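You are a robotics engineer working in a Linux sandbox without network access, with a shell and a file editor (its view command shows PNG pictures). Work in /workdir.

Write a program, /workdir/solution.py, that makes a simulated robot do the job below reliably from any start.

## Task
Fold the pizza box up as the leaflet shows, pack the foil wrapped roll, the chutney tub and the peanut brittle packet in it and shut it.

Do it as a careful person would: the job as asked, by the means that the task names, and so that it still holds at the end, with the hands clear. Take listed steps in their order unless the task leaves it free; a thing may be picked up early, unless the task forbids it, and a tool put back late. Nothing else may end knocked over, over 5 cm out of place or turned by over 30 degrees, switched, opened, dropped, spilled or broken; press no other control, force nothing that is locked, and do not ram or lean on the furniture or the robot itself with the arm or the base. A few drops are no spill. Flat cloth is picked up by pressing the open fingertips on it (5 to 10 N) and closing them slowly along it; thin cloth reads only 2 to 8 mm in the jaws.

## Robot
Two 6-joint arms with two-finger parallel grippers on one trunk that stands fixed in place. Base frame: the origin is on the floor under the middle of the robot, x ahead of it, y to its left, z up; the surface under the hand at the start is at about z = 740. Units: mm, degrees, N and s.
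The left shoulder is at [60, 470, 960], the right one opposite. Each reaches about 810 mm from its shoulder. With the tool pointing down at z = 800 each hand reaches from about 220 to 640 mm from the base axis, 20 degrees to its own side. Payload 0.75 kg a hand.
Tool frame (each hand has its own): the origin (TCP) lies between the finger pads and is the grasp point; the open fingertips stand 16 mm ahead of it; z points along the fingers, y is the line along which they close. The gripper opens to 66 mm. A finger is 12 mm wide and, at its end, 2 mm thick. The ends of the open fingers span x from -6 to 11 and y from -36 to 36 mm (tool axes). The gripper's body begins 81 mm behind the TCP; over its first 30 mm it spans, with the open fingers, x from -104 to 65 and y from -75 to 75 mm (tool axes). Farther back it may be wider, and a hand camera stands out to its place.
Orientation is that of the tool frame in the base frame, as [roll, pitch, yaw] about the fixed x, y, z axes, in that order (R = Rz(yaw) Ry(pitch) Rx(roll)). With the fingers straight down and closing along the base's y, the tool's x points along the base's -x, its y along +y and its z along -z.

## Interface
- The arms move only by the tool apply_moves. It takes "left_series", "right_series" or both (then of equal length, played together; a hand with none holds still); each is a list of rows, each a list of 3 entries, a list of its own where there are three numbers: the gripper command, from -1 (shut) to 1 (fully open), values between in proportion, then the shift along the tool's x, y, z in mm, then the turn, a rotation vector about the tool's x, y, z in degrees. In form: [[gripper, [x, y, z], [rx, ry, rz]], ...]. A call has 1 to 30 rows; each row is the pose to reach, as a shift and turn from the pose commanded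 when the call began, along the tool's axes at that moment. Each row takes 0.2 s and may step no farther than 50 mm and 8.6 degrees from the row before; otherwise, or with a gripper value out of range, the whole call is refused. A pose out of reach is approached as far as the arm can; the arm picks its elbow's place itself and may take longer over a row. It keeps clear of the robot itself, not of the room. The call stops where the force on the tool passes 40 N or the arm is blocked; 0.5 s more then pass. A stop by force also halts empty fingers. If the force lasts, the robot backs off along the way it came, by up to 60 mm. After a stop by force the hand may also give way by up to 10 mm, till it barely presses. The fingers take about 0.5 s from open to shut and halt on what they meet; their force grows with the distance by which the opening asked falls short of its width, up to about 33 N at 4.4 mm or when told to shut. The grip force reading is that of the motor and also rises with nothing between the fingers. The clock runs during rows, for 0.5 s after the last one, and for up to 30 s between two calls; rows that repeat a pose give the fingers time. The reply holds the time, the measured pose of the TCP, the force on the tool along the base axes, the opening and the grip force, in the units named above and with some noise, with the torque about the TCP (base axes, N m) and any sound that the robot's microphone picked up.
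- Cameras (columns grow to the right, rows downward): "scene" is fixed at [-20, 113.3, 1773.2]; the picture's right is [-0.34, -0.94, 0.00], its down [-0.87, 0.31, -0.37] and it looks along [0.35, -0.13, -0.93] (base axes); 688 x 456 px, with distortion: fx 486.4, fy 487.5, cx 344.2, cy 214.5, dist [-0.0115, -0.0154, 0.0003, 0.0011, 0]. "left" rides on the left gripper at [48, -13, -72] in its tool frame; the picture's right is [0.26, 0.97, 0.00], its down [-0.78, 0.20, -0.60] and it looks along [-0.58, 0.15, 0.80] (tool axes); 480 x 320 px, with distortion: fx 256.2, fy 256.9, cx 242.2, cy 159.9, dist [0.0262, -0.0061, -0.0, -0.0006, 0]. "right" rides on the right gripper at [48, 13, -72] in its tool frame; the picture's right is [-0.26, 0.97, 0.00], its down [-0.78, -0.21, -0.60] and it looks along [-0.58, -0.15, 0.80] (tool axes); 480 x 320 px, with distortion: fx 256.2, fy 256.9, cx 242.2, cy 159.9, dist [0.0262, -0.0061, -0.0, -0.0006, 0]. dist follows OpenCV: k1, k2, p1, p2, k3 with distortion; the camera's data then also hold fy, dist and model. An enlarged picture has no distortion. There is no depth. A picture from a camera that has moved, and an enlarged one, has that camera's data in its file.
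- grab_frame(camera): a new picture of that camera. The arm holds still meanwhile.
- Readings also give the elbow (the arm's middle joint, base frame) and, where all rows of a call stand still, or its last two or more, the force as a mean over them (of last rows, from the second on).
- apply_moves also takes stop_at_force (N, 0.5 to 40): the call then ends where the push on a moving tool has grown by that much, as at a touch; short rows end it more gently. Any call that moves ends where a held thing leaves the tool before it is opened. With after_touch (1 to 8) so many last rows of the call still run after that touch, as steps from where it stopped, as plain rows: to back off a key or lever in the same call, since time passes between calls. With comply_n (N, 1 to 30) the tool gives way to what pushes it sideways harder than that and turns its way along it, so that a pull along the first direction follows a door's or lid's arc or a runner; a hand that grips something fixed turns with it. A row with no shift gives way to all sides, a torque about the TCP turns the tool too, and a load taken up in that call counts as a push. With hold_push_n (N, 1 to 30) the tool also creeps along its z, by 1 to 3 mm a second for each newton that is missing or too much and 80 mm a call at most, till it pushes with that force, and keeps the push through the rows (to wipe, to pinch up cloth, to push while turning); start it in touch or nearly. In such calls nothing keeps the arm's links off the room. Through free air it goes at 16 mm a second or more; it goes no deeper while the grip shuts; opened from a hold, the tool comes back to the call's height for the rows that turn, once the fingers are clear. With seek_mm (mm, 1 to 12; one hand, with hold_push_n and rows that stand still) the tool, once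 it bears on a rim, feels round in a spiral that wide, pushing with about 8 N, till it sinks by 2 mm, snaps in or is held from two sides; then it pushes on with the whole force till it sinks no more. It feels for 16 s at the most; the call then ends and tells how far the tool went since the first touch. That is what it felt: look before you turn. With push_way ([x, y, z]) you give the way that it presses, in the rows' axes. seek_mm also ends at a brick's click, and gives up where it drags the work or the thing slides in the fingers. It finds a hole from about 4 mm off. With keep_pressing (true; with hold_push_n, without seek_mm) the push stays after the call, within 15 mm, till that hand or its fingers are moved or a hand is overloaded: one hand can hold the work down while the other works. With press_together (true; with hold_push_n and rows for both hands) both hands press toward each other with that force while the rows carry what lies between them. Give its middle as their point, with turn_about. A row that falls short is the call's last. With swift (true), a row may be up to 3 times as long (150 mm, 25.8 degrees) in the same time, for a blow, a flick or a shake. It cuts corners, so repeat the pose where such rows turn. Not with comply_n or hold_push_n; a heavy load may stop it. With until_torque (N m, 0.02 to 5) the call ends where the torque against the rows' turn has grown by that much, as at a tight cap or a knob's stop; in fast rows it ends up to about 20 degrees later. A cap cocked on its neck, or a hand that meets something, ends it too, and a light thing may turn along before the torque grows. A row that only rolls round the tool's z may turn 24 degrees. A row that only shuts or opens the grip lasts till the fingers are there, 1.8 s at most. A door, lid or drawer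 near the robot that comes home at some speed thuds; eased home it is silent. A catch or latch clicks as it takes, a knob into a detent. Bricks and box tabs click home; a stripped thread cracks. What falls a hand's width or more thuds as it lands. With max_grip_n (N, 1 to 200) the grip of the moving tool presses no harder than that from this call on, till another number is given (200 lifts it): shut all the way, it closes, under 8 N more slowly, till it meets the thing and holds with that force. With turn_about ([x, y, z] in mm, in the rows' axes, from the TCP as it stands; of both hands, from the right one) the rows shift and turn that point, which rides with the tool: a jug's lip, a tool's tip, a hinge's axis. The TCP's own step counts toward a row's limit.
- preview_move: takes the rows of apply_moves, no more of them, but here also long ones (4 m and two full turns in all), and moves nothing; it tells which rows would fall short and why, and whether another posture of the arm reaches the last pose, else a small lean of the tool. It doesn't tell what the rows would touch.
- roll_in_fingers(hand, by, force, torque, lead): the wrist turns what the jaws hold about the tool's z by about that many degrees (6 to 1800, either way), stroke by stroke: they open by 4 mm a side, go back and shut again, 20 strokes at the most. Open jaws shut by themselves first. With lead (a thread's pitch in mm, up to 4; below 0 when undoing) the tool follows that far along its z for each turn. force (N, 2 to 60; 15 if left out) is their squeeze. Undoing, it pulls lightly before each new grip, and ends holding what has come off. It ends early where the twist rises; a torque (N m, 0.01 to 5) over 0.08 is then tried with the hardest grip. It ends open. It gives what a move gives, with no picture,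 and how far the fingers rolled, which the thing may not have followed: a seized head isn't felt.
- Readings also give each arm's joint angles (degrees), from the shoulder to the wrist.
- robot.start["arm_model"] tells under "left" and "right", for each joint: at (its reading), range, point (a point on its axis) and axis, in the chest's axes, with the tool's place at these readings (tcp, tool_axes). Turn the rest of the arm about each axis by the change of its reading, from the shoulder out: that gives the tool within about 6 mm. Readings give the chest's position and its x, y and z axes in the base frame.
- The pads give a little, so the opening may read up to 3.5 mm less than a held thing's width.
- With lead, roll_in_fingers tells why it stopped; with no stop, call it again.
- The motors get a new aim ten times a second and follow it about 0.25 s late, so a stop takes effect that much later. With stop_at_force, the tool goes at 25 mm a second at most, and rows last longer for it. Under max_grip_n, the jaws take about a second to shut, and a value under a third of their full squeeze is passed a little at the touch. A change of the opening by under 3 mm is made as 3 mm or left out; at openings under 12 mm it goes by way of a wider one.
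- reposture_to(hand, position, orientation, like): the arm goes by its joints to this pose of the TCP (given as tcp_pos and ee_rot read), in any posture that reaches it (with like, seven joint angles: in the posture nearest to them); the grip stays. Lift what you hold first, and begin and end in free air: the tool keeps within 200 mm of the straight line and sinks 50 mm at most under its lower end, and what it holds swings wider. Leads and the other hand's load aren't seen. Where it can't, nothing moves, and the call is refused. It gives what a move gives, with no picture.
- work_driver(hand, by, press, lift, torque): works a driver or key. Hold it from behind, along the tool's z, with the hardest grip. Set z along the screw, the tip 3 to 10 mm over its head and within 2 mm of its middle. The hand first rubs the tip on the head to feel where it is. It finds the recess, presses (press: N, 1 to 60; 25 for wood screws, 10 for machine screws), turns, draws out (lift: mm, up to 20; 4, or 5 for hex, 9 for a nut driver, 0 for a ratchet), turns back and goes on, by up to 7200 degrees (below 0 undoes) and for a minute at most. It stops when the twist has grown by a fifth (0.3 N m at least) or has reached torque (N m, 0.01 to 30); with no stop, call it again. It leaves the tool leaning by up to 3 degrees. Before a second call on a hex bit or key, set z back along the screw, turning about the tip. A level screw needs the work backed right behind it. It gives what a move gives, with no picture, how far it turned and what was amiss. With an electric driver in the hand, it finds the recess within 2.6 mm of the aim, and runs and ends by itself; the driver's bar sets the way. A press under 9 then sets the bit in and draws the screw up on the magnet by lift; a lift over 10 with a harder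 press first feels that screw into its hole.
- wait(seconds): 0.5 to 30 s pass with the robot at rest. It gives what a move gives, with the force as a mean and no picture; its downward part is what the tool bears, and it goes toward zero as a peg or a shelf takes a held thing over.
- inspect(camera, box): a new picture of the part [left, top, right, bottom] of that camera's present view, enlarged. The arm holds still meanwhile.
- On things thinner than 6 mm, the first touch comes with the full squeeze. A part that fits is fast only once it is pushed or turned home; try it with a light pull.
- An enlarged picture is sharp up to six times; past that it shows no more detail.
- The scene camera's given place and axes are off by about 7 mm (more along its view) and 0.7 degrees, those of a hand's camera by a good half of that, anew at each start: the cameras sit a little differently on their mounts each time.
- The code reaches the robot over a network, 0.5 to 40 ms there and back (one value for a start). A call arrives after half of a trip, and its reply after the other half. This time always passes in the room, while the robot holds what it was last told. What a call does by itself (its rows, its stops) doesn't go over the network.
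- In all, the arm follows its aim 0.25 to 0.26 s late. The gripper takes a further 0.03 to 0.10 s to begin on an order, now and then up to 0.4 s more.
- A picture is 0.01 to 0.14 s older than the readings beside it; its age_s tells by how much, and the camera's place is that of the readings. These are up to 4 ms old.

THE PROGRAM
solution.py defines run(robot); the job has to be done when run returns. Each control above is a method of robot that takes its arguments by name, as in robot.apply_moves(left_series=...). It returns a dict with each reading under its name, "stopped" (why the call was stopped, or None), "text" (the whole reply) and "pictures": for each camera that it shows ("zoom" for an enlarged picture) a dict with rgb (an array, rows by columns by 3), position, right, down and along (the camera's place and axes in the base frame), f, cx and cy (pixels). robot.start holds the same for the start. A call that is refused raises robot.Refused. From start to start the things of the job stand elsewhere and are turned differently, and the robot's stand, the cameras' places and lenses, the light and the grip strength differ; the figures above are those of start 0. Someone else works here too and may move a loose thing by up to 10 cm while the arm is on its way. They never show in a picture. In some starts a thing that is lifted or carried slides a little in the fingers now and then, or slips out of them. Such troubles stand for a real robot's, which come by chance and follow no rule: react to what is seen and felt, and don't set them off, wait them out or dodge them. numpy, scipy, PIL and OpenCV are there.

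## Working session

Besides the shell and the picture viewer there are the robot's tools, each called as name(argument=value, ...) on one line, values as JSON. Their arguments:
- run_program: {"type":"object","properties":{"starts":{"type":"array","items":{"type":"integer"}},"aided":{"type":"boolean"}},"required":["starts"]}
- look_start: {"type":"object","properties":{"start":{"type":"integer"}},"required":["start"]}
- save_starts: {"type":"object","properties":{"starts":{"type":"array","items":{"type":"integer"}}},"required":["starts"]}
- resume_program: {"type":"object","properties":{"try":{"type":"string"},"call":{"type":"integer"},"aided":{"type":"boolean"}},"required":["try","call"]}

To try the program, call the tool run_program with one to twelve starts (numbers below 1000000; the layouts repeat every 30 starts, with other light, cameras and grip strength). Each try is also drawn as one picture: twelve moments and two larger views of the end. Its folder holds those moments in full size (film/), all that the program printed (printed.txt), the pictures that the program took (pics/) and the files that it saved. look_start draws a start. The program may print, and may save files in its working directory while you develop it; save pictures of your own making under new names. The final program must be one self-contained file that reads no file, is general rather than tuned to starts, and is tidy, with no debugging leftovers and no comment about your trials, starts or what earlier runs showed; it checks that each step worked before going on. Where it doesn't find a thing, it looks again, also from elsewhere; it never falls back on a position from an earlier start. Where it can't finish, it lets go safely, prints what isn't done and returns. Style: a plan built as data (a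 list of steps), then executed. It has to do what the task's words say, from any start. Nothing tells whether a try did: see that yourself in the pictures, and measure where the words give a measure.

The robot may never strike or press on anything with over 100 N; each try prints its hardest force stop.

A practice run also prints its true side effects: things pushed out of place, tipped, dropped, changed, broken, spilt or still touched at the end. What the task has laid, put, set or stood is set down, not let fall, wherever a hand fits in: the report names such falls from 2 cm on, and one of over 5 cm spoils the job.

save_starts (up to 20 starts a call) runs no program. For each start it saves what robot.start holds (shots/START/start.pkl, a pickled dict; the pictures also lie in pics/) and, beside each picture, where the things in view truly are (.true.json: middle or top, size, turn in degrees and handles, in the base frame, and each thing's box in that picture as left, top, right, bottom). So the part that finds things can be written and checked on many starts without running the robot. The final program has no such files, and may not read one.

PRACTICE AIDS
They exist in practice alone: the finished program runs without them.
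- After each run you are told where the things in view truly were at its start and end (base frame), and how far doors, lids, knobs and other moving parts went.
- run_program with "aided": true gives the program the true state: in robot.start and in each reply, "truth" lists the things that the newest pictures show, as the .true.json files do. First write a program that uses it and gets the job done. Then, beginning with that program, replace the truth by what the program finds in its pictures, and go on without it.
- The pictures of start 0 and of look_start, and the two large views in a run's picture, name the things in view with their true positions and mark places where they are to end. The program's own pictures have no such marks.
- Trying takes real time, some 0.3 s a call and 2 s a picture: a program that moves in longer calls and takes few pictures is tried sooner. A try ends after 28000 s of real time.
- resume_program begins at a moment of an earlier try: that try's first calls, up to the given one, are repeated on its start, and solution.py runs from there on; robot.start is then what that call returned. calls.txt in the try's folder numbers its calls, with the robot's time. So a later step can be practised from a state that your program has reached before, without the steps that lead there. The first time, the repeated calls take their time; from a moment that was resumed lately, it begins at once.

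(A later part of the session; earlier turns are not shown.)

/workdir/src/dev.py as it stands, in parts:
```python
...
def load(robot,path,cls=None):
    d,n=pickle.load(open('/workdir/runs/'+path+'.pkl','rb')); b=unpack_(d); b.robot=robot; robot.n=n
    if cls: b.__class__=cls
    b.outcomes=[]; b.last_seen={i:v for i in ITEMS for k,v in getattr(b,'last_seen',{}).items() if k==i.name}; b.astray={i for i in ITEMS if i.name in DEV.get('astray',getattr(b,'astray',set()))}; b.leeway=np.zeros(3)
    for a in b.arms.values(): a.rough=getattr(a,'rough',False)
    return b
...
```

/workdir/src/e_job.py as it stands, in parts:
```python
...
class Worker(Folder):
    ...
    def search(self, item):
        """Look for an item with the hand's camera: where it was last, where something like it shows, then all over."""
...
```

run_program(starts=[101,102,103,104,105,106,107,108,109,110,111,112])

```text
start 101: the program ran to its end; ended at 1783 s after 822 calls; force stops 0; side effects: none; picture: runs/112_start101/film.png
truly, at the start (base frame, mm): pizza box middle [383.0, -116.0, 741.0], turned 176.0 degrees; foil wrapped roll middle [588.0, 205.0, 752.0], turned 161.0 degrees; pizza box inside top [383.0, -118.0, 743.0], turned 176.0 degrees; chutney tub middle [416.0, 208.0, 752.0], turned -101.0 degrees; peanut brittle packet middle [579.0, 107.0, 749.0], turned 173.0 degrees; pizza box back wall middle [375.0, -228.0, 741.0], turned to -0.0 degrees (shut 90.0, open 0.0); pizza box left side middle [490.0, -123.0, 741.0], turned to -0.0 degrees (shut 90.0, open 0.0); pizza box right side middle [276.0, -109.0, 741.0], turned to -0.0 degrees (shut 90.0, open 0.0); pizza box left back ear middle [482.0, -235.0, 741.0], turned to 0.0 degrees (shut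 90.0, open 0.0); pizza box right back ear middle [269.0, -220.0, 741.0], turned to 0.0 degrees (shut 90.0, open 0.0); pizza box front wall middle [390.0, -4.0, 741.0], turned to -0.0 degrees (shut 90.0, open 0.0); pizza box lid middle [368.0, -335.0, 741.0], turned to 0.0 degrees (shut 90.0, open 0.0); pizza box inner wall middle [394.0, 53.0, 741.0], turned to -0.0 degrees (shut 90.0, open 0.0); pizza box wall top middle [392.0, 25.0, 741.0], turned to -0.0 degrees (shut 90.0, open 0.0); pizza box left front ear middle [497.0, -11.0, 741.0], turned to -0.0 degrees (shut 90.0, open 0.0); pizza box right front ear middle [284.0, 3.0, 741.0], turned to -0.0 degrees (shut 90.0, open 0.0)
truly, at the end (base frame, mm): pizza box middle [368.0, 43.0, 741.0], turned 180.0 degrees; pizza box wall top middle [368.0, 127.0, 792.0], turned to 93.8 degrees (shut 90.0, open 0.0); pizza box right front ear middle [316.0, 127.0, 767.0], turned to 89.6 degrees (shut 90.0, open 0.0); pizza box front wall middle [368.0, 130.0, 767.0], turned to 89.5 degrees (shut 90.0, open 0.0)
truly, parts that move: pizza box back wall turns from 90 (shut) to 0 (open) degrees: -0 at the start, -1.2 to 90.5 on the way, 87.7 at the end; pizza box left side turns from 90 (shut) to 0 (open) degrees: -0 at the start, -0 to 141.2 on the way, 89.7 at the end; pizza box right side turns from 90 (shut) to 0 (open) degrees: -0 at the start, -0 to 139.4 on the way, 89.7 at the end; pizza box left back ear turns from 90 (shut) to 0 (open) degrees: 0 at the start, -13.6 to 146.2 on the way, 89.4 at the end; pizza box right back ear turns from 90 (shut) to 0 (open) degrees: 0 at the start, -9.9 to 147.5 on the way, 89.4 at the end; pizza box front wall turns from 90 (shut) to 0 (open) degrees: -0 at the start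, -0.2 to 90.6 on the way, 89.5 at the end; pizza box lid turns from 90 (shut) to 0 (open) degrees: 0 at the start, -1.2 to 92.9 on the way, 92.9 at the end; pizza box inner wall turns from 90 (shut) to 0 (open) degrees: -0 at the start, -0 to 140.3 on the way, 86.7 at the end
The box is folded, packed and shut.

start 102: the program ran to its end; ended at 1761 s after 827 calls; force stops 0; side effects: none; picture: runs/112_start102/film.png
truly, at the start (base frame, mm): pizza box middle [351.0, -114.0, 741.0], turned 169.0 degrees; foil wrapped roll middle [561.0, 99.0, 752.0], turned -66.0 degrees; pizza box inside top [350.0, -116.0, 743.0], turned 169.0 degrees; chutney tub middle [433.0, 130.0, 752.0], turned 48.0 degrees; peanut brittle packet middle [314.0, 213.0, 749.0], turned 140.0 degrees; pizza box inner wall middle [384.0, 52.0, 741.0], turned to -0.0 degrees (shut 90.0, open 0.0); pizza box wall top middle [379.0, 24.0, 741.0], turned to -0.0 degrees (shut 90.0, open 0.0); pizza box right front ear middle [268.0, 18.0, 741.0], turned to -0.0 degrees (shut 90.0, open 0.0); pizza box right side middle [246.0, -93.0, 741.0], turned to -0.0 degrees (shut 90.0, open 0.0); pizza box front wall middle [373.0, -4.0, 741.0], turned to -0.0 degrees (shut 90.0, open 0.0); pizza box left side middle [456.0, -135.0, 741.0], turned to -0.0 degrees (shut 90.0, open 0.0); pizza box back wall middle [328.0, -224.0, 741.0], turned to -0.0 degrees (shut 90.0, open 0.0); pizza box left front ear middle [478.0, -25.0, 741.0], turned to -0.0 degrees (shut 90.0, open 0.0); pizza box right back ear middle [224.0, -202.0, 741.0], turned to 0.0 degrees (shut 90.0, open 0.0); pizza box left back ear middle [433.0, -245.0, 741.0], turned to 0.0 degrees (shut 90.0,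 open 0.0); pizza box lid middle [307.0, -329.0, 741.0], turned to 0.0 degrees (shut 90.0, open 0.0)
truly, at the end (base frame, mm): pizza box middle [366.0, 42.0, 741.0], turned 179.0 degrees; pizza box wall top middle [367.0, 126.0, 792.0], turned to 90.8 degrees (shut 90.0, open 0.0); pizza box right front ear middle [315.0, 126.0, 767.0], turned to 89.6 degrees (shut 90.0, open 0.0); pizza box front wall middle [368.0, 129.0, 767.0], turned to 89.5 degrees (shut 90.0, open 0.0)
truly, parts that move: pizza box inner wall turns from 90 (shut) to 0 (open) degrees: -0 at the start, -0 to 141.4 on the way, 89.7 at the end; pizza box wall top turns from 90 (shut) to 0 (open) degrees: -0 at the start, -0.6 to 90.8 on the way, 90.8 at the end; pizza box right front ear turns from 90 (shut) to 0 (open) degrees: -0 at the start, -12.7 to 144.2 on the way, 89.6 at the end; pizza box right side turns from 90 (shut) to 0 (open) degrees: -0 at the start, -0 to 140.7 on the way, 89.4 at the end; pizza box front wall turns from 90 (shut) to 0 (open) degrees: -0 at the start, -0.2 to 90.6 on the way, 89.5 at the end; pizza box left side turns from 90 (shut) to 0 (open) degrees: -0 at the start, -0 to 140.9 on the way, 89.4 at the end; pizza box back wall turns from 90 (shut) to 0 (open) degrees: -0 at the start, -1.1 to 90.5 on the way, 89.1 at the end; pizza box left front ear turns from 90 (shut) to 0 (open) degrees: -0 at the start, -13 to 144.8 on the way, 89.6 at the end
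The box is folded, packed and shut.

start 103: the program ran to its end; ended at 1804 s after 821 calls; force stops 1, the hardest at 40 N; side effects: none; picture: runs/112_start103/film.png
truly, at the start (base frame, mm): pizza box middle [279.0, -182.0, 741.0], turned -154.0 degrees; foil wrapped roll middle [420.0, 125.0, 752.0], turned -85.0 degrees; pizza box inside top [280.0, -184.0, 743.0], turned -154.0 degrees; chutney tub middle [400.0, 248.0, 752.0], turned 36.0 degrees; peanut brittle packet middle [286.0, 116.0, 749.0], turned -137.0 degrees; pizza box left side middle [376.0, -135.0, 741.0], turned to -0.0 degrees (shut 90.0, open 0.0); pizza box left front ear middle [326.0, -34.0, 741.0], turned to -0.0 degrees (shut 90.0, open 0.0); pizza box front wall middle [230.0, -82.0, 741.0], turned to -0.0 degrees (shut 90.0, open 0.0); pizza box wall top middle [217.0, -56.0, 741.0], turned to -0.0 degrees (shut 90.0, open 0.0); pizza box inner wall middle [205.0, -30.0, 741.0], turned to -0.0 degrees (shut 90.0, open 0.0); pizza box left back ear middle [425.0, -236.0, 741.0], turned to 0.0 degrees (shut 90.0, open 0.0); pizza box back wall middle [329.0, -283.0, 741.0], turned to -0.0 degrees (shut 90.0, open 0.0); pizza box right side middle [183.0, -230.0, 741.0], turned to 0.0 degrees (shut 90.0, open 0.0); pizza box right back ear middle [233.0, -330.0, 741.0], turned to 0.0 degrees (shut 90.0, open 0.0); pizza box left lid wing middle [464.0, -340.0, 741.0], turned to 0.0 degrees (shut 90.0, open 0.0); pizza box lid middle [376.0, -379.0, 741.0], turned to 0.0 degrees (shut 90.0, open 0.0)
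truly, at the end (base frame, mm): pizza box middle [377.0, 47.0, 741.0], turned -179.0 degrees; leaflet middle [618.0, -354.0, 873.0], turned -91.0 degrees; pizza box wall top middle [375.0, 130.0, 792.0], turned to 92.0 degrees (shut 90.0, open 0.0); pizza box right front ear middle [323.0, 129.0, 767.0], turned to 89.6 degrees (shut 90.0, open 0.0)
truly, parts that move: pizza box left side turns from 90 (shut) to 0 (open) degrees: -0 at the start, -0 to 139.7 on the way, 89.5 at the end; pizza box left front ear turns from 90 (shut) to 0 (open) degrees: -0 at the start, -10.4 to 144 on the way, 89.6 at the end; pizza box front wall turns from 90 (shut) to 0 (open) degrees: -0 at the start, -0.2 to 90.6 on the way, 89.5 at the end; pizza box wall top turns from 90 (shut) to 0 (open) degrees: -0 at the start, -0.4 to 93.9 on the way, 92 at the end; pizza box inner wall turns from 90 (shut) to 0 (open) degrees: -0 at the start, -0 to 145.8 on the way, 88.5 at the end; pizza box left back ear turns from 90 (shut) to 0 (open) degrees: 0 at the start, -10.4 to 144.4 on the way, 89.6 at the end; pizza box back wall turns from 90 (shut) to 0 (open) degrees: -0 at the start, -1.3 to 90.5 on the way, 87.6 at the end; pizza box right side turns from 90 (shut) to 0 (open) degrees: 0 at the start, 0 to 142.6 on the way, 89.5 at the end
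The box is folded, packed and shut.

start 104: the program ran to its end; ended at 2121 s after 965 calls; force stops 0; side effects: none; picture: runs/112_start104/film.png
truly, at the start (base frame, mm): pizza box middle [409.0, -250.0, 741.0], turned -150.0 degrees; foil wrapped roll middle [494.0, 48.0, 752.0], turned -174.0 degrees; pizza box inside top [410.0, -251.0, 743.0], turned -150.0 degrees; chutney tub middle [293.0, -22.0, 752.0], turned 48.0 degrees; peanut brittle packet middle [476.0, 177.0, 749.0], turned -72.0 degrees; pizza box front wall middle [354.0, -152.0, 741.0], turned to -0.0 degrees (shut 90.0, open 0.0); pizza box wall top middle [340.0, -127.0, 741.0], turned to -0.0 degrees (shut 90.0, open 0.0); pizza box right front ear middle [261.0, -205.0, 741.0], turned to -0.0 degrees (shut 90.0, open 0.0); pizza box right side middle [316.0, -303.0, 741.0], turned to -0.0 degrees (shut 90.0, open 0.0); pizza box inner wall middle [325.0, -102.0, 741.0], turned to -0.0 degrees (shut 90.0, open 0.0); pizza box left front ear middle [447.0, -99.0, 741.0], turned to -0.0 degrees (shut 90.0, open 0.0); pizza box left side middle [503.0, -197.0, 741.0], turned to -0.0 degrees (shut 90.0, open 0.0); pizza box back wall middle [465.0, -347.0, 741.0], turned to -0.0 degrees (shut 90.0, open 0.0); pizza box right back ear middle [372.0, -400.0, 741.0], turned to 0.0 degrees (shut 90.0, open 0.0); pizza box left back ear middle [558.0, -294.0, 741.0], turned to 0.0 degrees (shut 90.0, open 0.0); pizza box lid middle [518.0, -440.0, 741.0], turned to 0.0 degrees (shut 90.0, open 0.0)
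truly, at the end (base frame, mm): pizza box wall top middle [380.0, 125.0, 792.0], turned to 90.6 degrees (shut 90.0, open 0.0); pizza box right front ear middle [328.0, 126.0, 767.0], turned to 89.6 degrees (shut 90.0, open 0.0); pizza box front wall middle [380.0, 128.0, 767.0], turned to 89.5 degrees (shut 90.0, open 0.0)
truly, parts that move: pizza box front wall turns from 90 (shut) to 0 (open) degrees: -0 at the start, -0.2 to 90.6 on the way, 89.5 at the end; pizza box wall top turns from 90 (shut) to 0 (open) degrees: -0 at the start, -0.4 to 93.9 on the way, 90.6 at the end; pizza box right front ear turns from 90 (shut) to 0 (open) degrees: -0 at the start, -5.5 to 144.3 on the way, 89.6 at the end; pizza box right side turns from 90 (shut) to 0 (open) degrees: -0 at the start, -0 to 137.3 on the way, 89.3 at the end; pizza box inner wall turns from 90 (shut) to 0 (open) degrees: -0 at the start, -0 to 141.5 on the way, 89.9 at the end; pizza box left front ear turns from 90 (shut) to 0 (open) degrees: -0 at the start, -19.2 to 144.8 on the way, 89.6 at the end; pizza box left side turns from 90 (shut) to 0 (open) degrees: -0 at the start, -0 to 143.2 on the way, 89.3 at the end; pizza box back wall turns from 90 (shut) to 0 (open) degrees: -0 at the start, -1.3 to 90.5 on the way, 88 at the end
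The box is folded, packed and shut.

start 105: the program ran to its end; ended at 1754 s after 811 calls; force stops 0; side effects: none; picture: runs/112_start105/film.png
truly, at the start (base frame, mm): pizza box middle [327.0, -214.0, 741.0], turned 176.0 degrees; foil wrapped roll middle [442.0, 170.0, 752.0], turned -71.0 degrees; pizza box inside top [326.0, -216.0, 743.0], turned 176.0 degrees; chutney tub middle [386.0, 30.0, 752.0], turned -7.0 degrees; peanut brittle packet middle [248.0, 192.0, 749.0], turned -26.0 degrees; leaflet middle [626.0, -267.0, 873.0], turned -99.0 degrees; pizza box left back ear middle [426.0, -333.0, 741.0], turned to 0.0 degrees (shut 90.0, open 0.0); pizza box left side middle [433.0, -221.0, 741.0], turned to -0.0 degrees (shut 90.0, open 0.0); pizza box back wall middle [319.0, -326.0, 741.0], turned to -0.0 degrees (shut 90.0, open 0.0); pizza box left lid wing middle [409.0, -443.0, 741.0], turned to 0.0 degrees (shut 90.0, open 0.0); pizza box lid middle [312.0, -433.0, 741.0], turned to 0.0 degrees (shut 90.0, open 0.0); pizza box left front ear middle [441.0, -109.0, 741.0], turned to -0.0 degrees (shut 90.0, open 0.0); pizza box inner wall middle [337.0, -45.0, 741.0], turned to -0.0 degrees (shut 90.0, open 0.0); pizza box front wall middle [334.0, -102.0, 741.0], turned to -0.0 degrees (shut 90.0, open 0.0); pizza box right back ear middle [213.0, -319.0, 741.0], turned to 0.0 degrees (shut 90.0, open 0.0); pizza box wall top middle [336.0, -73.0, 741.0], turned to -0.0 degrees (shut 90.0, open 0.0)
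truly, at the end (base frame, mm): pizza box middle [373.0, 43.0, 741.0], turned 179.0 degrees; pizza box wall top middle [375.0, 126.0, 792.0], turned to 91.7 degrees (shut 90.0, open 0.0); pizza box right front ear middle [322.0, 128.0, 767.0], turned to 89.6 degrees (shut 90.0, open 0.0); pizza box front wall middle [375.0, 130.0, 767.0], turned to 89.5 degrees (shut 90.0, open 0.0)
truly, parts that move: pizza box left back ear turns from 90 (shut) to 0 (open) degrees: 0 at the start, -15.9 to 146.2 on the way, 89.4 at the end; pizza box left side turns from 90 (shut) to 0 (open) degrees: -0 at the start, -0 to 142 on the way, 89.5 at the end; pizza box back wall turns from 90 (shut) to 0 (open) degrees: -0 at the start, -1.1 to 90.5 on the way, 87.5 at the end; pizza box left lid wing turns from 90 (shut) to 0 (open) degrees: 0 at the start, 0 to 157.6 on the way, 92.5 at the end; pizza box lid turns from 90 (shut) to 0 (open) degrees: 0 at the start, -1.3 to 92.8 on the way, 92.7 at the end; pizza box left front ear turns from 90 (shut) to 0 (open) degrees: -0 at the start, -15.9 to 145.2 on the way, 89.6 at the end; pizza box inner wall turns from 90 (shut) to 0 (open) degrees: -0 at the start, -0 to 140.8 on the way, 88.8 at the end; pizza box front wall turns from 90 (shut) to 0 (open) degrees: -0 at the start, -0.2 to 90.7 on the way, 89.5 at the end
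The box is folded, packed and shut.

start 106: the program ran to its end; ended at 1890 s after 908 calls; force stops 0; side effects: none; picture: runs/112_start106/film.png
truly, at the start (base frame, mm): pizza box middle [300.0, -158.0, 741.0], turned 169.0 degrees; foil wrapped roll middle [477.0, 59.0, 752.0], turned -162.0 degrees; pizza box inside top [299.0, -159.0, 743.0], turned 169.0 degrees; chutney tub middle [277.0, 141.0, 752.0], turned -104.0 degrees; peanut brittle packet middle [492.0, 228.0, 749.0], turned 106.0 degrees; pizza box left side middle [405.0, -178.0, 741.0], turned to -0.0 degrees (shut 90.0, open 0.0); pizza box front wall middle [321.0, -47.0, 741.0], turned to -0.0 degrees (shut 90.0, open 0.0); pizza box wall top middle [327.0, -19.0, 741.0], turned to -0.0 degrees (shut 90.0, open 0.0); pizza box left front ear middle [426.0, -68.0, 741.0], turned to -0.0 degrees (shut 90.0, open 0.0); pizza box back wall middle [278.0, -268.0, 741.0], turned to -0.0 degrees (shut 90.0, open 0.0); pizza box inner wall middle [332.0, 9.0, 741.0], turned to -0.0 degrees (shut 90.0, open 0.0); pizza box right front ear middle [216.0, -27.0, 741.0], turned to -0.0 degrees (shut 90.0, open 0.0); pizza box left back ear middle [383.0, -288.0, 741.0], turned to 0.0 degrees (shut 90.0, open 0.0); pizza box lid middle [258.0, -373.0, 741.0], turned to 0.0 degrees (shut 90.0, open 0.0); pizza box left lid wing middle [352.0, -395.0, 741.0], turned to 0.0 degrees (shut 90.0, open 0.0); leaflet middle [654.0, -193.0, 873.0], turned -90.0 degrees
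truly, at the end (base frame, mm): pizza box middle [376.0, 44.0, 741.0], turned -179.0 degrees; pizza box wall top middle [375.0, 127.0, 792.0], turned to 91.4 degrees (shut 90.0, open 0.0); pizza box front wall middle [375.0, 131.0, 767.0], turned to 89.5 degrees (shut 90.0, open 0.0)
truly, parts that move: pizza box left side turns from 90 (shut) to 0 (open) degrees: -0 at the start, -0 to 139.1 on the way, 89.4 at the end; pizza box front wall turns from 90 (shut) to 0 (open) degrees: -0 at the start, -0.2 to 90.6 on the way, 89.5 at the end; pizza box wall top turns from 90 (shut) to 0 (open) degrees: -0 at the start, -0.6 to 91.4 on the way, 91.4 at the end; pizza box left front ear turns from 90 (shut) to 0 (open) degrees: -0 at the start, -9.3 to 145.2 on the way, 89.6 at the end; pizza box back wall turns from 90 (shut) to 0 (open) degrees: -0 at the start, -1.2 to 90.5 on the way, 89.8 at the end; pizza box inner wall turns from 90 (shut) to 0 (open) degrees: -0 at the start, -0 to 140.1 on the way, 89.1 at the end; pizza box right front ear turns from 90 (shut) to 0 (open) degrees: -0 at the start, -9.7 to 144.9 on the way, 89.6 at the end; pizza box left back ear turns from 90 (shut) to 0 (open) degrees: 0 at the start, -9.3 to 146.7 on the way, 89.6 at the end
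The box is folded, packed and shut.

start 107: the program ran to its end; ended at 1887 s after 862 calls; force stops 0; side effects: none; picture: runs/112_start107/film.png
truly, at the start (base frame, mm): pizza box middle [390.0, -135.0, 741.0], turned 153.0 degrees; foil wrapped roll middle [608.0, 164.0, 752.0], turned 8.0 degrees; pizza box inside top [389.0, -136.0, 743.0], turned 153.0 degrees; chutney tub middle [403.0, 207.0, 752.0], turned -120.0 degrees; peanut brittle packet middle [313.0, 93.0, 749.0], turned -36.0 degrees; pizza box right side middle [294.0, -86.0, 741.0], turned to -0.0 degrees (shut 90.0, open 0.0); pizza box right back ear middle [244.0, -186.0, 741.0], turned to 0.0 degrees (shut 90.0, open 0.0); pizza box right front ear middle [345.0, 14.0, 741.0], turned to -0.0 degrees (shut 90.0, open 0.0); pizza box inner wall middle [466.0, 17.0, 741.0], turned to -0.0 degrees (shut 90.0, open 0.0); pizza box wall top middle [454.0, -9.0, 741.0], turned to -0.0 degrees (shut 90.0, open 0.0); pizza box back wall middle [340.0, -235.0, 741.0], turned to -0.0 degrees (shut 90.0, open 0.0); pizza box front wall middle [441.0, -34.0, 741.0], turned to -0.0 degrees (shut 90.0, open 0.0); pizza box right lid wing middle [203.0, -290.0, 741.0], turned to 0.0 degrees (shut 90.0, open 0.0); pizza box left side middle [486.0, -183.0, 741.0], turned to -0.0 degrees (shut 90.0, open 0.0); pizza box lid middle [291.0, -330.0, 741.0], turned to -0.0 degrees (shut 90.0, open 0.0); pizza box left back ear middle [435.0, -283.0, 741.0], turned to 0.0 degrees (shut 90.0, open 0.0)
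truly, at the end (base frame, mm): pizza box wall top middle [375.0, 127.0, 792.0], turned to 91.1 degrees (shut 90.0, open 0.0); pizza box right front ear middle [322.0, 127.0, 767.0], turned to 89.6 degrees (shut 90.0, open 0.0); pizza box front wall middle [375.0, 130.0, 767.0], turned to 89.5 degrees (shut 90.0, open 0.0)
truly, parts that move: pizza box right side turns from 90 (shut) to 0 (open) degrees: -0 at the start, -0 to 140.5 on the way, 89.4 at the end; pizza box right back ear turns from 90 (shut) to 0 (open) degrees: 0 at the start, -12.3 to 146 on the way, 89.4 at the end; pizza box right front ear turns from 90 (shut) to 0 (open) degrees: -0 at the start, -14.2 to 144 on the way, 89.6 at the end; pizza box inner wall turns from 90 (shut) to 0 (open) degrees: -0 at the start, -0 to 138.6 on the way, 89.4 at the end; pizza box wall top turns from 90 (shut) to 0 (open) degrees: -0 at the start, -2.7 to 92.4 on the way, 91.1 at the end; pizza box back wall turns from 90 (shut) to 0 (open) degrees: -0 at the start, -1 to 90.5 on the way, 87.8 at the end; pizza box front wall turns from 90 (shut) to 0 (open) degrees: -0 at the start, -0.7 to 90.6 on the way, 89.5 at the end; pizza box right lid wing turns from 90 (shut) to 0 (open) degrees: 0 at the start, 0 to 157.3 on the way, 89.5 at the end
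The box is folded, packed and shut.

start 108: the program ran to its end; ended at 1901 s after 900 calls; force stops 0; side effects: none; picture: runs/112_start108/film.png
truly, at the start (base frame, mm): pizza box middle [249.0, -238.0, 741.0], turned 170.0 degrees; foil wrapped roll middle [535.0, 38.0, 752.0], turned 145.0 degrees; pizza box inside top [249.0, -240.0, 743.0], turned 170.0 degrees; chutney tub middle [449.0, -65.0, 752.0], turned -12.0 degrees; peanut brittle packet middle [262.0, 76.0, 749.0], turned -91.0 degrees; pizza box left back ear middle [335.0, -367.0, 741.0], turned to 0.0 degrees (shut 90.0, open 0.0); pizza box left side middle [354.0, -257.0, 741.0], turned to -0.0 degrees (shut 90.0, open 0.0); pizza box left lid wing middle [305.0, -474.0, 741.0], turned to 0.0 degrees (shut 90.0, open 0.0); pizza box back wall middle [229.0, -349.0, 741.0], turned to -0.0 degrees (shut 90.0, open 0.0); leaflet middle [661.0, -312.0, 873.0], turned -73.0 degrees; pizza box lid middle [211.0, -454.0, 741.0], turned to 0.0 degrees (shut 90.0, open 0.0); pizza box left front ear middle [374.0, -146.0, 741.0], turned to -0.0 degrees (shut 90.0, open 0.0); pizza box front wall middle [269.0, -128.0, 741.0], turned to -0.0 degrees (shut 90.0, open 0.0); pan support middle [427.0, 945.0, 769.0], turned -80.0 degrees; pizza box lid flap middle [193.0, -555.0, 741.0], turned to 0.0 degrees (shut 90.0, open 0.0); pizza box wall top middle [274.0, -99.0, 741.0], turned to -0.0 degrees (shut 90.0, open 0.0)
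truly, at the end (base frame, mm): pizza box wall top middle [371.0, 133.0, 793.0], turned to 78.9 degrees (shut 90.0, open 0.0); pizza box front wall middle [371.0, 136.0, 767.0], turned to 89.6 degrees (shut 90.0, open 0.0)
truly, parts that move: pizza box left back ear turns from 90 (shut) to 0 (open) degrees: 0 at the start, -16.9 to 144.1 on the way, 89.5 at the end; pizza box left side turns from 90 (shut) to 0 (open) degrees: -0 at the start, -0 to 142.4 on the way, 89.2 at the end; pizza box left lid wing turns from 90 (shut) to 0 (open) degrees: 0 at the start, 0 to 158.2 on the way, 92.9 at the end; pizza box back wall turns from 90 (shut) to 0 (open) degrees: -0 at the start, -1.1 to 90.5 on the way, 88.4 at the end; pizza box lid turns from 90 (shut) to 0 (open) degrees: 0 at the start, -1.3 to 91.6 on the way, 91.6 at the end; pizza box left front ear turns from 90 (shut) to 0 (open) degrees: -0 at the start, -17 to 145.4 on the way, 89.6 at the end; pizza box front wall turns from 90 (shut) to 0 (open) degrees: -0 at the start, -0.2 to 90.6 on the way, 89.6 at the end; pizza box lid flap turns from 90 (shut) to 0 (open) degrees: 0 at the start, 0 to 113.2 on the way, 88.3 at the end
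Could not press the shut box's tabs home: it did not come out right.
Not done: press the shut box's tabs home

start 109: the program ran to its end; ended at 1806 s after 830 calls; force stops 1, the hardest at 40 N; side effects: none; picture: runs/112_start109/film.png
truly, at the start (base frame, mm): pizza box middle [368.0, -287.0, 741.0], turned 170.0 degrees; foil wrapped roll middle [445.0, 5.0, 752.0], turned -2.0 degrees; pizza box inside top [368.0, -289.0, 743.0], turned 170.0 degrees; chutney tub middle [433.0, 195.0, 752.0], turned 159.0 degrees; peanut brittle packet middle [304.0, 11.0, 749.0], turned -35.0 degrees; pizza box back wall middle [348.0, -397.0, 741.0], turned to -0.0 degrees (shut 90.0, open 0.0); pizza box left back ear middle [454.0, -416.0, 741.0], turned to 0.0 degrees (shut 90.0, open 0.0); pizza box left side middle [473.0, -306.0, 741.0], turned to -0.0 degrees (shut 90.0, open 0.0); pizza box right back ear middle [243.0, -378.0, 741.0], turned to 0.0 degrees (shut 90.0, open 0.0); pizza box right side middle [262.0, -268.0, 741.0], turned to -0.0 degrees (shut 90.0, open 0.0); pizza box lid middle [329.0, -503.0, 741.0], turned to 0.0 degrees (shut 90.0, open 0.0); pizza box left lid wing middle [424.0, -523.0, 741.0], turned to 0.0 degrees (shut 90.0, open 0.0); pizza box front wall middle [388.0, -176.0, 741.0], turned to -0.0 degrees (shut 90.0, open 0.0); pizza box right lid wing middle [233.0, -489.0, 741.0], turned to 0.0 degrees (shut 90.0, open 0.0); pizza box inner wall middle [398.0, -120.0, 741.0], turned to -0.0 degrees (shut 90.0, open 0.0); pizza box left front ear middle [493.0, -195.0, 741.0], turned to -0.0 degrees (shut 90.0, open 0.0)
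truly, at the end (base frame, mm): pizza box middle [367.0, 45.0, 741.0], turned -179.0 degrees; pizza box wall top middle [366.0, 129.0, 792.0], turned to 93.2 degrees (shut 90.0, open 0.0); pizza box right front ear middle [314.0, 128.0, 767.0], turned to 89.6 degrees (shut 90.0, open 0.0); pizza box front wall middle [366.0, 132.0, 767.0], turned to 89.5 degrees (shut 90.0, open 0.0)
truly, parts that move: pizza box back wall turns from 90 (shut) to 0 (open) degrees: -0 at the start, -1.2 to 90.5 on the way, 87.5 at the end; pizza box left back ear turns from 90 (shut) to 0 (open) degrees: 0 at the start, -16.3 to 143.5 on the way, 89.5 at the end; pizza box left side turns from 90 (shut) to 0 (open) degrees: -0 at the start, -0 to 142.2 on the way, 89.6 at the end; pizza box right back ear turns from 90 (shut) to 0 (open) degrees: 0 at the start, -9.9 to 145.3 on the way, 89.5 at the end; pizza box right side turns from 90 (shut) to 0 (open) degrees: -0 at the start, -0 to 139.4 on the way, 89.6 at the end; pizza box lid turns from 90 (shut) to 0 (open) degrees: 0 at the start, -1.3 to 92.7 on the way, 92.6 at the end; pizza box left lid wing turns from 90 (shut) to 0 (open) degrees: 0 at the start, 0 to 153.8 on the way, 89.6 at the end; pizza box front wall turns from 90 (shut) to 0 (open) degrees: -0 at the start, -0.2 to 90.6 on the way, 89.5 at the end
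The box is folded, packed and shut.

start 110: the program ran to its end; ended at 1736 s after 798 calls; force stops 1, the hardest at 40 N; side effects: none; picture: runs/112_start110/film.png
truly, at the start (base frame, mm): pizza box middle [410.0, -189.0, 741.0], turned 170.0 degrees; foil wrapped roll middle [364.0, 114.0, 752.0], turned -62.0 degrees; pizza box inside top [410.0, -191.0, 743.0], turned 170.0 degrees; chutney tub middle [270.0, 116.0, 752.0], turned -24.0 degrees; peanut brittle packet middle [470.0, 146.0, 749.0], turned 8.0 degrees; pizza box inner wall middle [440.0, -22.0, 741.0], turned to -0.0 degrees (shut 90.0, open 0.0); pizza box right front ear middle [324.0, -60.0, 741.0], turned to -0.0 degrees (shut 90.0, open 0.0); pizza box right side middle [305.0, -171.0, 741.0], turned to -0.0 degrees (shut 90.0, open 0.0); pizza box back wall middle [391.0, -300.0, 741.0], turned to -0.0 degrees (shut 90.0, open 0.0); pizza box wall top middle [435.0, -50.0, 741.0], turned to -0.0 degrees (shut 90.0, open 0.0); pizza box right back ear middle [286.0, -281.0, 741.0], turned to 0.0 degrees (shut 90.0, open 0.0); pizza box front wall middle [430.0, -78.0, 741.0], turned to -0.0 degrees (shut 90.0, open 0.0); pizza box left side middle [516.0, -208.0, 741.0], turned to -0.0 degrees (shut 90.0, open 0.0); pizza box left back ear middle [496.0, -318.0, 741.0], turned to 0.0 degrees (shut 90.0, open 0.0); pizza box lid middle [373.0, -405.0, 741.0], turned to 0.0 degrees (shut 90.0, open 0.0); pizza box right lid wing middle [277.0, -392.0, 741.0], turned to 0.0 degrees (shut 90.0, open 0.0)
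truly, at the end (base frame, mm): pizza box middle [374.0, 45.0, 741.0], turned 180.0 degrees; pizza box wall top middle [374.0, 129.0, 792.0], turned to 91.9 degrees (shut 90.0, open 0.0); pizza box right front ear middle [322.0, 129.0, 767.0], turned to 89.6 degrees (shut 90.0, open 0.0); pizza box front wall middle [374.0, 132.0, 767.0], turned to 89.5 degrees (shut 90.0, open 0.0)
truly, parts that move: pizza box inner wall turns from 90 (shut) to 0 (open) degrees: -0 at the start, -0 to 141.7 on the way, 88.6 at the end; pizza box right front ear turns from 90 (shut) to 0 (open) degrees: -0 at the start, -17.9 to 145 on the way, 89.6 at the end; pizza box right side turns from 90 (shut) to 0 (open) degrees: -0 at the start, -0 to 142.7 on the way, 89.5 at the end; pizza box back wall turns from 90 (shut) to 0 (open) degrees: -0 at the start, -1.4 to 90.5 on the way, 87.5 at the end; pizza box wall top turns from 90 (shut) to 0 (open) degrees: -0 at the start, -0.6 to 93.1 on the way, 91.9 at the end; pizza box right back ear turns from 90 (shut) to 0 (open) degrees: 0 at the start, -17.9 to 145.1 on the way, 89.4 at the end; pizza box front wall turns from 90 (shut) to 0 (open) degrees: -0 at the start, -0.2 to 90.6 on the way, 89.5 at the end; pizza box left side turns from 90 (shut) to 0 (open) degrees: -0 at the start, -0 to 141.1 on the way, 89.5 at the end
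The box is folded, packed and shut.

start 111: the program ran to its end; ended at 1785 s after 805 calls; force stops 0; side effects: none; picture: runs/112_start111/film.png
truly, at the start (base frame, mm): pizza box middle [455.0, -211.0, 741.0], turned 150.0 degrees; foil wrapped roll middle [615.0, 104.0, 752.0], turned -63.0 degrees; pizza box inside top [454.0, -213.0, 743.0], turned 150.0 degrees; chutney tub middle [504.0, 83.0, 752.0], turned 119.0 degrees; peanut brittle packet middle [387.0, 126.0, 749.0], turned -120.0 degrees; pizza box left back ear middle [491.0, -362.0, 741.0], turned to 0.0 degrees (shut 90.0, open 0.0); pizza box back wall middle [398.0, -308.0, 741.0], turned to -0.0 degrees (shut 90.0, open 0.0); pizza box left side middle [547.0, -265.0, 741.0], turned to -0.0 degrees (shut 90.0, open 0.0); pizza box left lid wing middle [426.0, -452.0, 741.0], turned to 0.0 degrees (shut 90.0, open 0.0); pizza box lid middle [344.0, -401.0, 741.0], turned to 0.0 degrees (shut 90.0, open 0.0); pizza box right back ear middle [306.0, -254.0, 741.0], turned to 0.0 degrees (shut 90.0, open 0.0); pizza box right side middle [362.0, -157.0, 741.0], turned to -0.0 degrees (shut 90.0, open 0.0); pizza box left front ear middle [604.0, -168.0, 741.0], turned to -0.0 degrees (shut 90.0, open 0.0); pizza box right lid wing middle [259.0, -355.0, 741.0], turned to 0.0 degrees (shut 90.0, open 0.0); pizza box front wall middle [511.0, -114.0, 741.0], turned to -0.0 degrees (shut 90.0, open 0.0); pizza box wall top middle [526.0, -89.0, 741.0], turned to -0.0 degrees (shut 90.0, open 0.0)
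truly, at the end (base frame, mm): pizza box middle [375.0, 47.0, 741.0], turned -180.0 degrees; pizza box wall top middle [375.0, 130.0, 792.0], turned to 92.2 degrees (shut 90.0, open 0.0); pizza box right front ear middle [323.0, 130.0, 767.0], turned to 89.6 degrees (shut 90.0, open 0.0)
truly, parts that move: pizza box left back ear turns from 90 (shut) to 0 (open) degrees: 0 at the start, -14.3 to 144.7 on the way, 89.5 at the end; pizza box back wall turns from 90 (shut) to 0 (open) degrees: -0 at the start, -1.2 to 90.5 on the way, 87.5 at the end; pizza box left side turns from 90 (shut) to 0 (open) degrees: -0 at the start, -0 to 141.5 on the way, 89.5 at the end; pizza box left lid wing turns from 90 (shut) to 0 (open) degrees: 0 at the start, 0 to 157.5 on the way, 92.1 at the end; pizza box lid turns from 90 (shut) to 0 (open) degrees: 0 at the start, -1.2 to 93.1 on the way, 93.1 at the end; pizza box right back ear turns from 90 (shut) to 0 (open) degrees: 0 at the start, -13.4 to 146.1 on the way, 89.5 at the end; pizza box right side turns from 90 (shut) to 0 (open) degrees: -0 at the start, -0 to 141.1 on the way, 89.5 at the end; pizza box left front ear turns from 90 (shut) to 0 (open) degrees: -0 at the start, -14.4 to 144 on the way, 89.6 at the end
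The box is folded, packed and shut.

start 112: the program ran to its end; ended at 2046 s after 967 calls; force stops 0; side effects: none; picture: runs/112_start112/film.png
truly, at the start (base frame, mm): pizza box middle [350.0, -183.0, 741.0], turned -170.0 degrees; foil wrapped roll middle [442.0, 111.0, 752.0], turned 55.0 degrees; pizza box inside top [350.0, -185.0, 743.0], turned -170.0 degrees; chutney tub middle [325.0, 107.0, 752.0], turned 16.0 degrees; peanut brittle packet middle [276.0, 205.0, 749.0], turned -27.0 degrees; pizza box front wall middle [331.0, -72.0, 741.0], turned to -0.0 degrees (shut 90.0, open 0.0); pizza box right side middle [244.0, -201.0, 741.0], turned to -0.0 degrees (shut 90.0, open 0.0); pizza box wall top middle [326.0, -44.0, 741.0], turned to -0.0 degrees (shut 90.0, open 0.0); pizza box inner wall middle [321.0, -16.0, 741.0], turned to -0.0 degrees (shut 90.0, open 0.0); pizza box right front ear middle [225.0, -90.0, 741.0], turned to -0.0 degrees (shut 90.0, open 0.0); pizza box left side middle [455.0, -165.0, 741.0], turned to -0.0 degrees (shut 90.0, open 0.0); pizza box back wall middle [369.0, -294.0, 741.0], turned to -0.0 degrees (shut 90.0, open 0.0); pizza box left front ear middle [436.0, -54.0, 741.0], turned to -0.0 degrees (shut 90.0, open 0.0); pizza box right back ear middle [263.0, -311.0, 741.0], turned to 0.0 degrees (shut 90.0, open 0.0); pizza box left back ear middle [474.0, -275.0, 741.0], turned to 0.0 degrees (shut 90.0, open 0.0); leaflet middle [641.0, -224.0, 873.0], turned -79.0 degrees
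truly, at the end (base frame, mm): pizza box middle [372.0, 44.0, 741.0], turned 180.0 degrees; pizza box wall top middle [372.0, 128.0, 792.0], turned to 93.8 degrees (shut 90.0, open 0.0); pizza box front wall middle [372.0, 131.0, 767.0], turned to 89.5 degrees (shut 90.0, open 0.0)
truly, parts that move: pizza box front wall turns from 90 (shut) to 0 (open) degrees: -0 at the start, -0.2 to 90.7 on the way, 89.5 at the end; pizza box right side turns from 90 (shut) to 0 (open) degrees: -0 at the start, -0 to 141.3 on the way, 89.7 at the end; pizza box wall top turns from 90 (shut) to 0 (open) degrees: -0 at the start, -0.7 to 93.9 on the way, 93.8 at the end; pizza box inner wall turns from 90 (shut) to 0 (open) degrees: -0 at the start, -0 to 143.1 on the way, 86.7 at the end; pizza box right front ear turns from 90 (shut) to 0 (open) degrees: -0 at the start, -13.9 to 147 on the way, 89.6 at the end; pizza box left side turns from 90 (shut) to 0 (open) degrees: -0 at the start, -0 to 140.6 on the way, 89.7 at the end; pizza box back wall turns from 90 (shut) to 0 (open) degrees: -0 at the start, -1.1 to 90.5 on the way, 88.9 at the end; pizza box left front ear turns from 90 (shut) to 0 (open) degrees: -0 at the start, -12.4 to 143.9 on the way, 89.6 at the end
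The box is folded, packed and shut.
```

```bash
cd /workdir; tail -62 runs/112_start108/calls.txt | cut -c1-200; ls runs/112_start108/film
```

```text
839 1762.3 s apply_moves
840 1763.1 s apply_moves
841 1765.2 s apply_moves
842 1771.8 s apply_moves
843 1773.7 s apply_moves
844 1775.1 s apply_moves
845 1777.4 s apply_moves
846 1777.4 s inspect
847 1782.9 s apply_moves
848 1784.3 s apply_moves
849 1786.0 s apply_moves
850 1787.5 s apply_moves
851 1790.2 s apply_moves
852 1791.9 s apply_moves
853 1792.8 s apply_moves
854 1794.3 s apply_moves
855 1799.0 s apply_moves
856 1805.6 s wait
857 1806.7 s apply_moves
858 1808.0 s apply_moves
859 1809.2 s apply_moves
860 1814.8 s apply_moves
861 1820.3 s wait
862 1824.6 s apply_moves
863 1825.3 s apply_moves
864 1825.4 s grab_frame
865 1829.9 s apply_moves
866 1830.0 s inspect
867 1834.6 s apply_moves
868 1835.8 s apply_moves
869 1837.5 s apply_moves
870 1839.6 s apply_moves
871 1844.1 s wait
872 1845.7 s apply_moves
873 1846.6 s apply_moves
874 1851.2 s apply_moves
875 1851.2 s inspect
876 1855.7 s apply_moves
877 1856.9 s apply_moves
878 1857.6 s apply_moves
879 1858.3 s apply_moves
880 1860.1 s apply_moves
881 1862.2 s apply_moves
882 1864.2 s apply_moves
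883 1868.7 s wait
884 1870.4 s apply_moves
885 1871.3 s apply_moves
886 1875.9 s apply_moves
887 1875.9 s inspect
888 1880.5 s apply_moves
889 1881.6 s apply_moves
890 1882.3 s apply_moves
891 1883.1 s apply_moves
892 1883.8 s apply_moves
893 1885.5 s apply_moves
894 1887.7 s apply_moves
895 1889.6 s apply_moves
896 1894.1 s wait
897 1895.7 s apply_moves
898 1896.6 s apply_moves
899 1901.2 s apply_moves
900 1901.2 s inspect
00_0s.png
01_83s.png
02_125s.png
03_236s.png
04_367s.png
05_644s.png
06_797s.png
07_1042s.png
08_1172s.png
09_1603s.png
10_1700s.png
11_1901s.png
```

View /workdir/runs/112_start108/film.png

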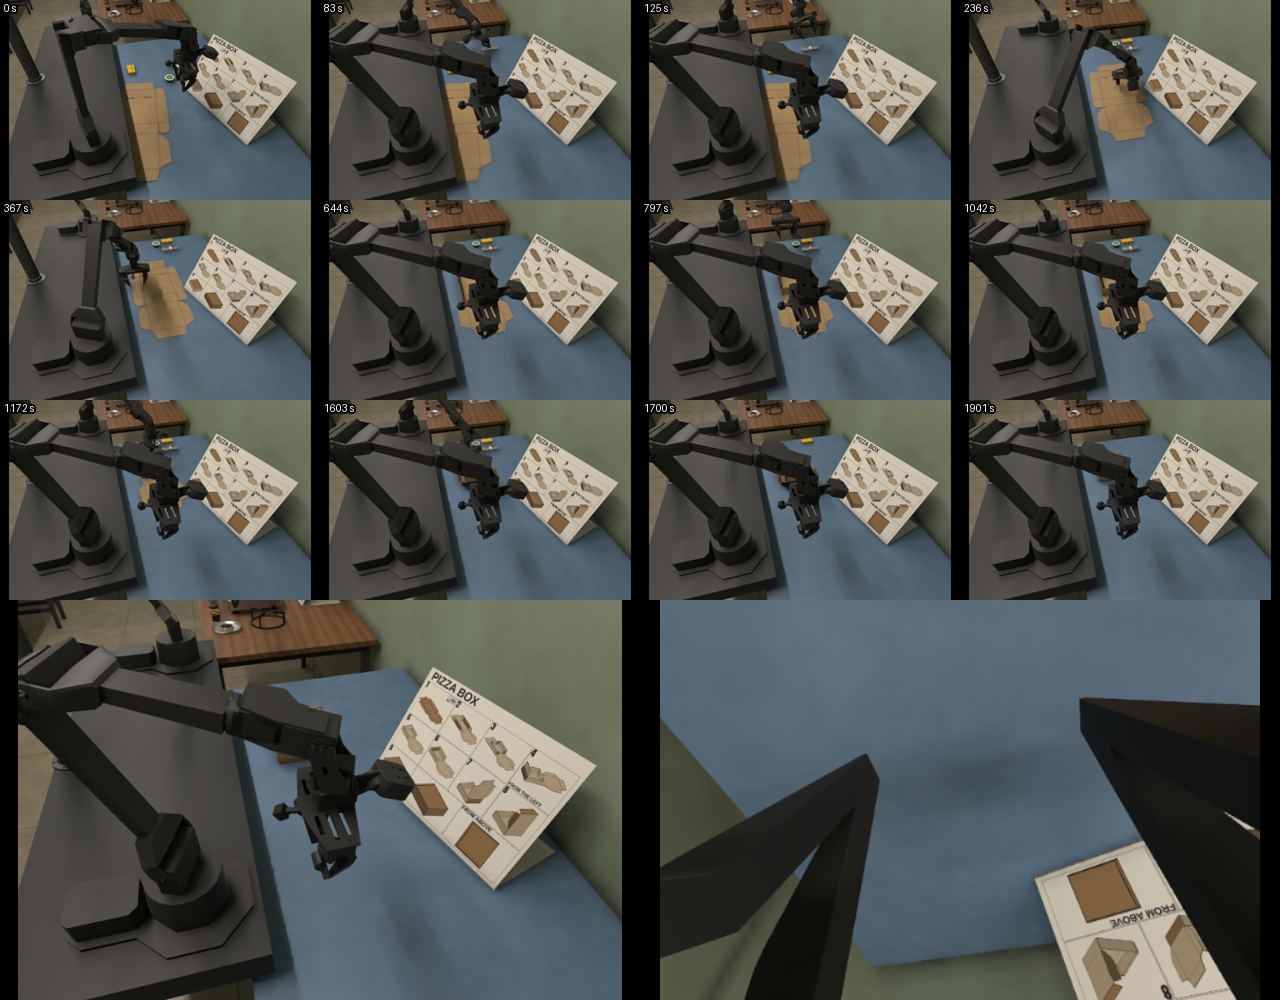

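```bash
cd /workdir && python3 - <<'E'
import glob,json,re,numpy as np
seen={}
for d in sorted(glob.glob('runs/*_start*')):
    n=int(d.split('start')[1])
    f=sorted(glob.glob(d+'/pics/000_scene.json'))
    if f and n not in seen: seen[n]=json.load(open(f[0]))
print(list(next(iter(seen.values())).keys()))
P=sorted((j['position'][1],n,j) for n,j in seen.items())
for y,n,j in P[:14]+P[-8:]: print(n,np.round(j['position']),np.round(j['along'],2),round(j['f']))
print(len(P),np.percentile([j['position'] for _,_,j in P],[0,10,50,90,100],axis=0).round())
E
```

```text
['position', 'right', 'down', 'along', 'f', 'cx', 'cy', 'fy', 'dist', 'model', 'age_s']
61 [ -206. -1101.  1564.] [ 0.4   0.73 -0.55] 636
106 [ -223. -1047.  1552.] [ 0.44  0.69 -0.57] 636
108 [ 164. -920. 1468.] [ 0.19  0.71 -0.68] 481
96 [ 172. -752. 1482.] [ 0.25  0.65 -0.72] 478
44 [  56. -592. 2129.] [ 0.3   0.32 -0.9 ] 636
78 [ 110. -457. 1741.] [ 0.24  0.27 -0.93] 457
104 [ 112. -447. 1811.] [ 0.35  0.28 -0.89] 636
25 [ 112. -436. 1719.] [ 0.24  0.32 -0.92] 484
18 [ 154. -425. 1758.] [ 0.2   0.24 -0.95] 456
16 [  96. -406. 1735.] [ 0.29  0.32 -0.9 ] 475
14 [  19. -366. 1801.] [ 0.38  0.17 -0.91] 636
81 [ 268. -360. 1770.] [ 0.17  0.22 -0.96] 442
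1 [ -71. -357. 2092.] [ 0.35  0.18 -0.92] 636
74 [ 156. -355. 1844.] [ 0.27  0.16 -0.95] 636
9 [ -16.  106. 2051.] [ 0.28 -0.18 -0.94] 636
34 [ 214.  110. 1789.] [ 0.2  -0.06 -0.98] 494
0 [ -20.  113. 1773.] [ 0.35 -0.13 -0.93] 486
35 [ 139.  138. 1779.] [ 0.23 -0.17 -0.96] 394
4 [ 310.  283. 1771.] [ 0.08 -0.23 -0.97] 430
41 [-135.  406. 1342.] [ 0.65 -0.52 -0.56] 636
24 [ -31.  435. 1606.] [ 0.35 -0.49 -0.8 ] 587
29 [ -87.  713. 1921.] [ 0.3  -0.51 -0.81] 636
74 [[ -223. -1101.  1342.]
 [  -82.  -433.  1715.]
 [   95.  -162.  1798.]
 [  224.    88.  2115.]
 [  310.   713.  2153.]]
```

```bash
cd /workdir && ls runs/112_start108/pics | grep png | sort -n | tail -6; python3 - <<'E'
import cv2,glob,numpy as np,re
fs=sorted(glob.glob('runs/112_start108/pics/*.png'),key=lambda f:int(re.search(r'(\d+)_\w+\.png',f)[1]))[-6:]
ims=[cv2.resize(cv2.imread(f),(420,300)) for f in fs]
cv2.imwrite('tmp/a.png',np.vstack([np.hstack(ims[:3]),np.hstack(ims[3:])]))
E
```

```text
906_zoom.png
925_left.png
927_zoom.png
936_zoom.png
948_zoom.png
962_zoom.png
```

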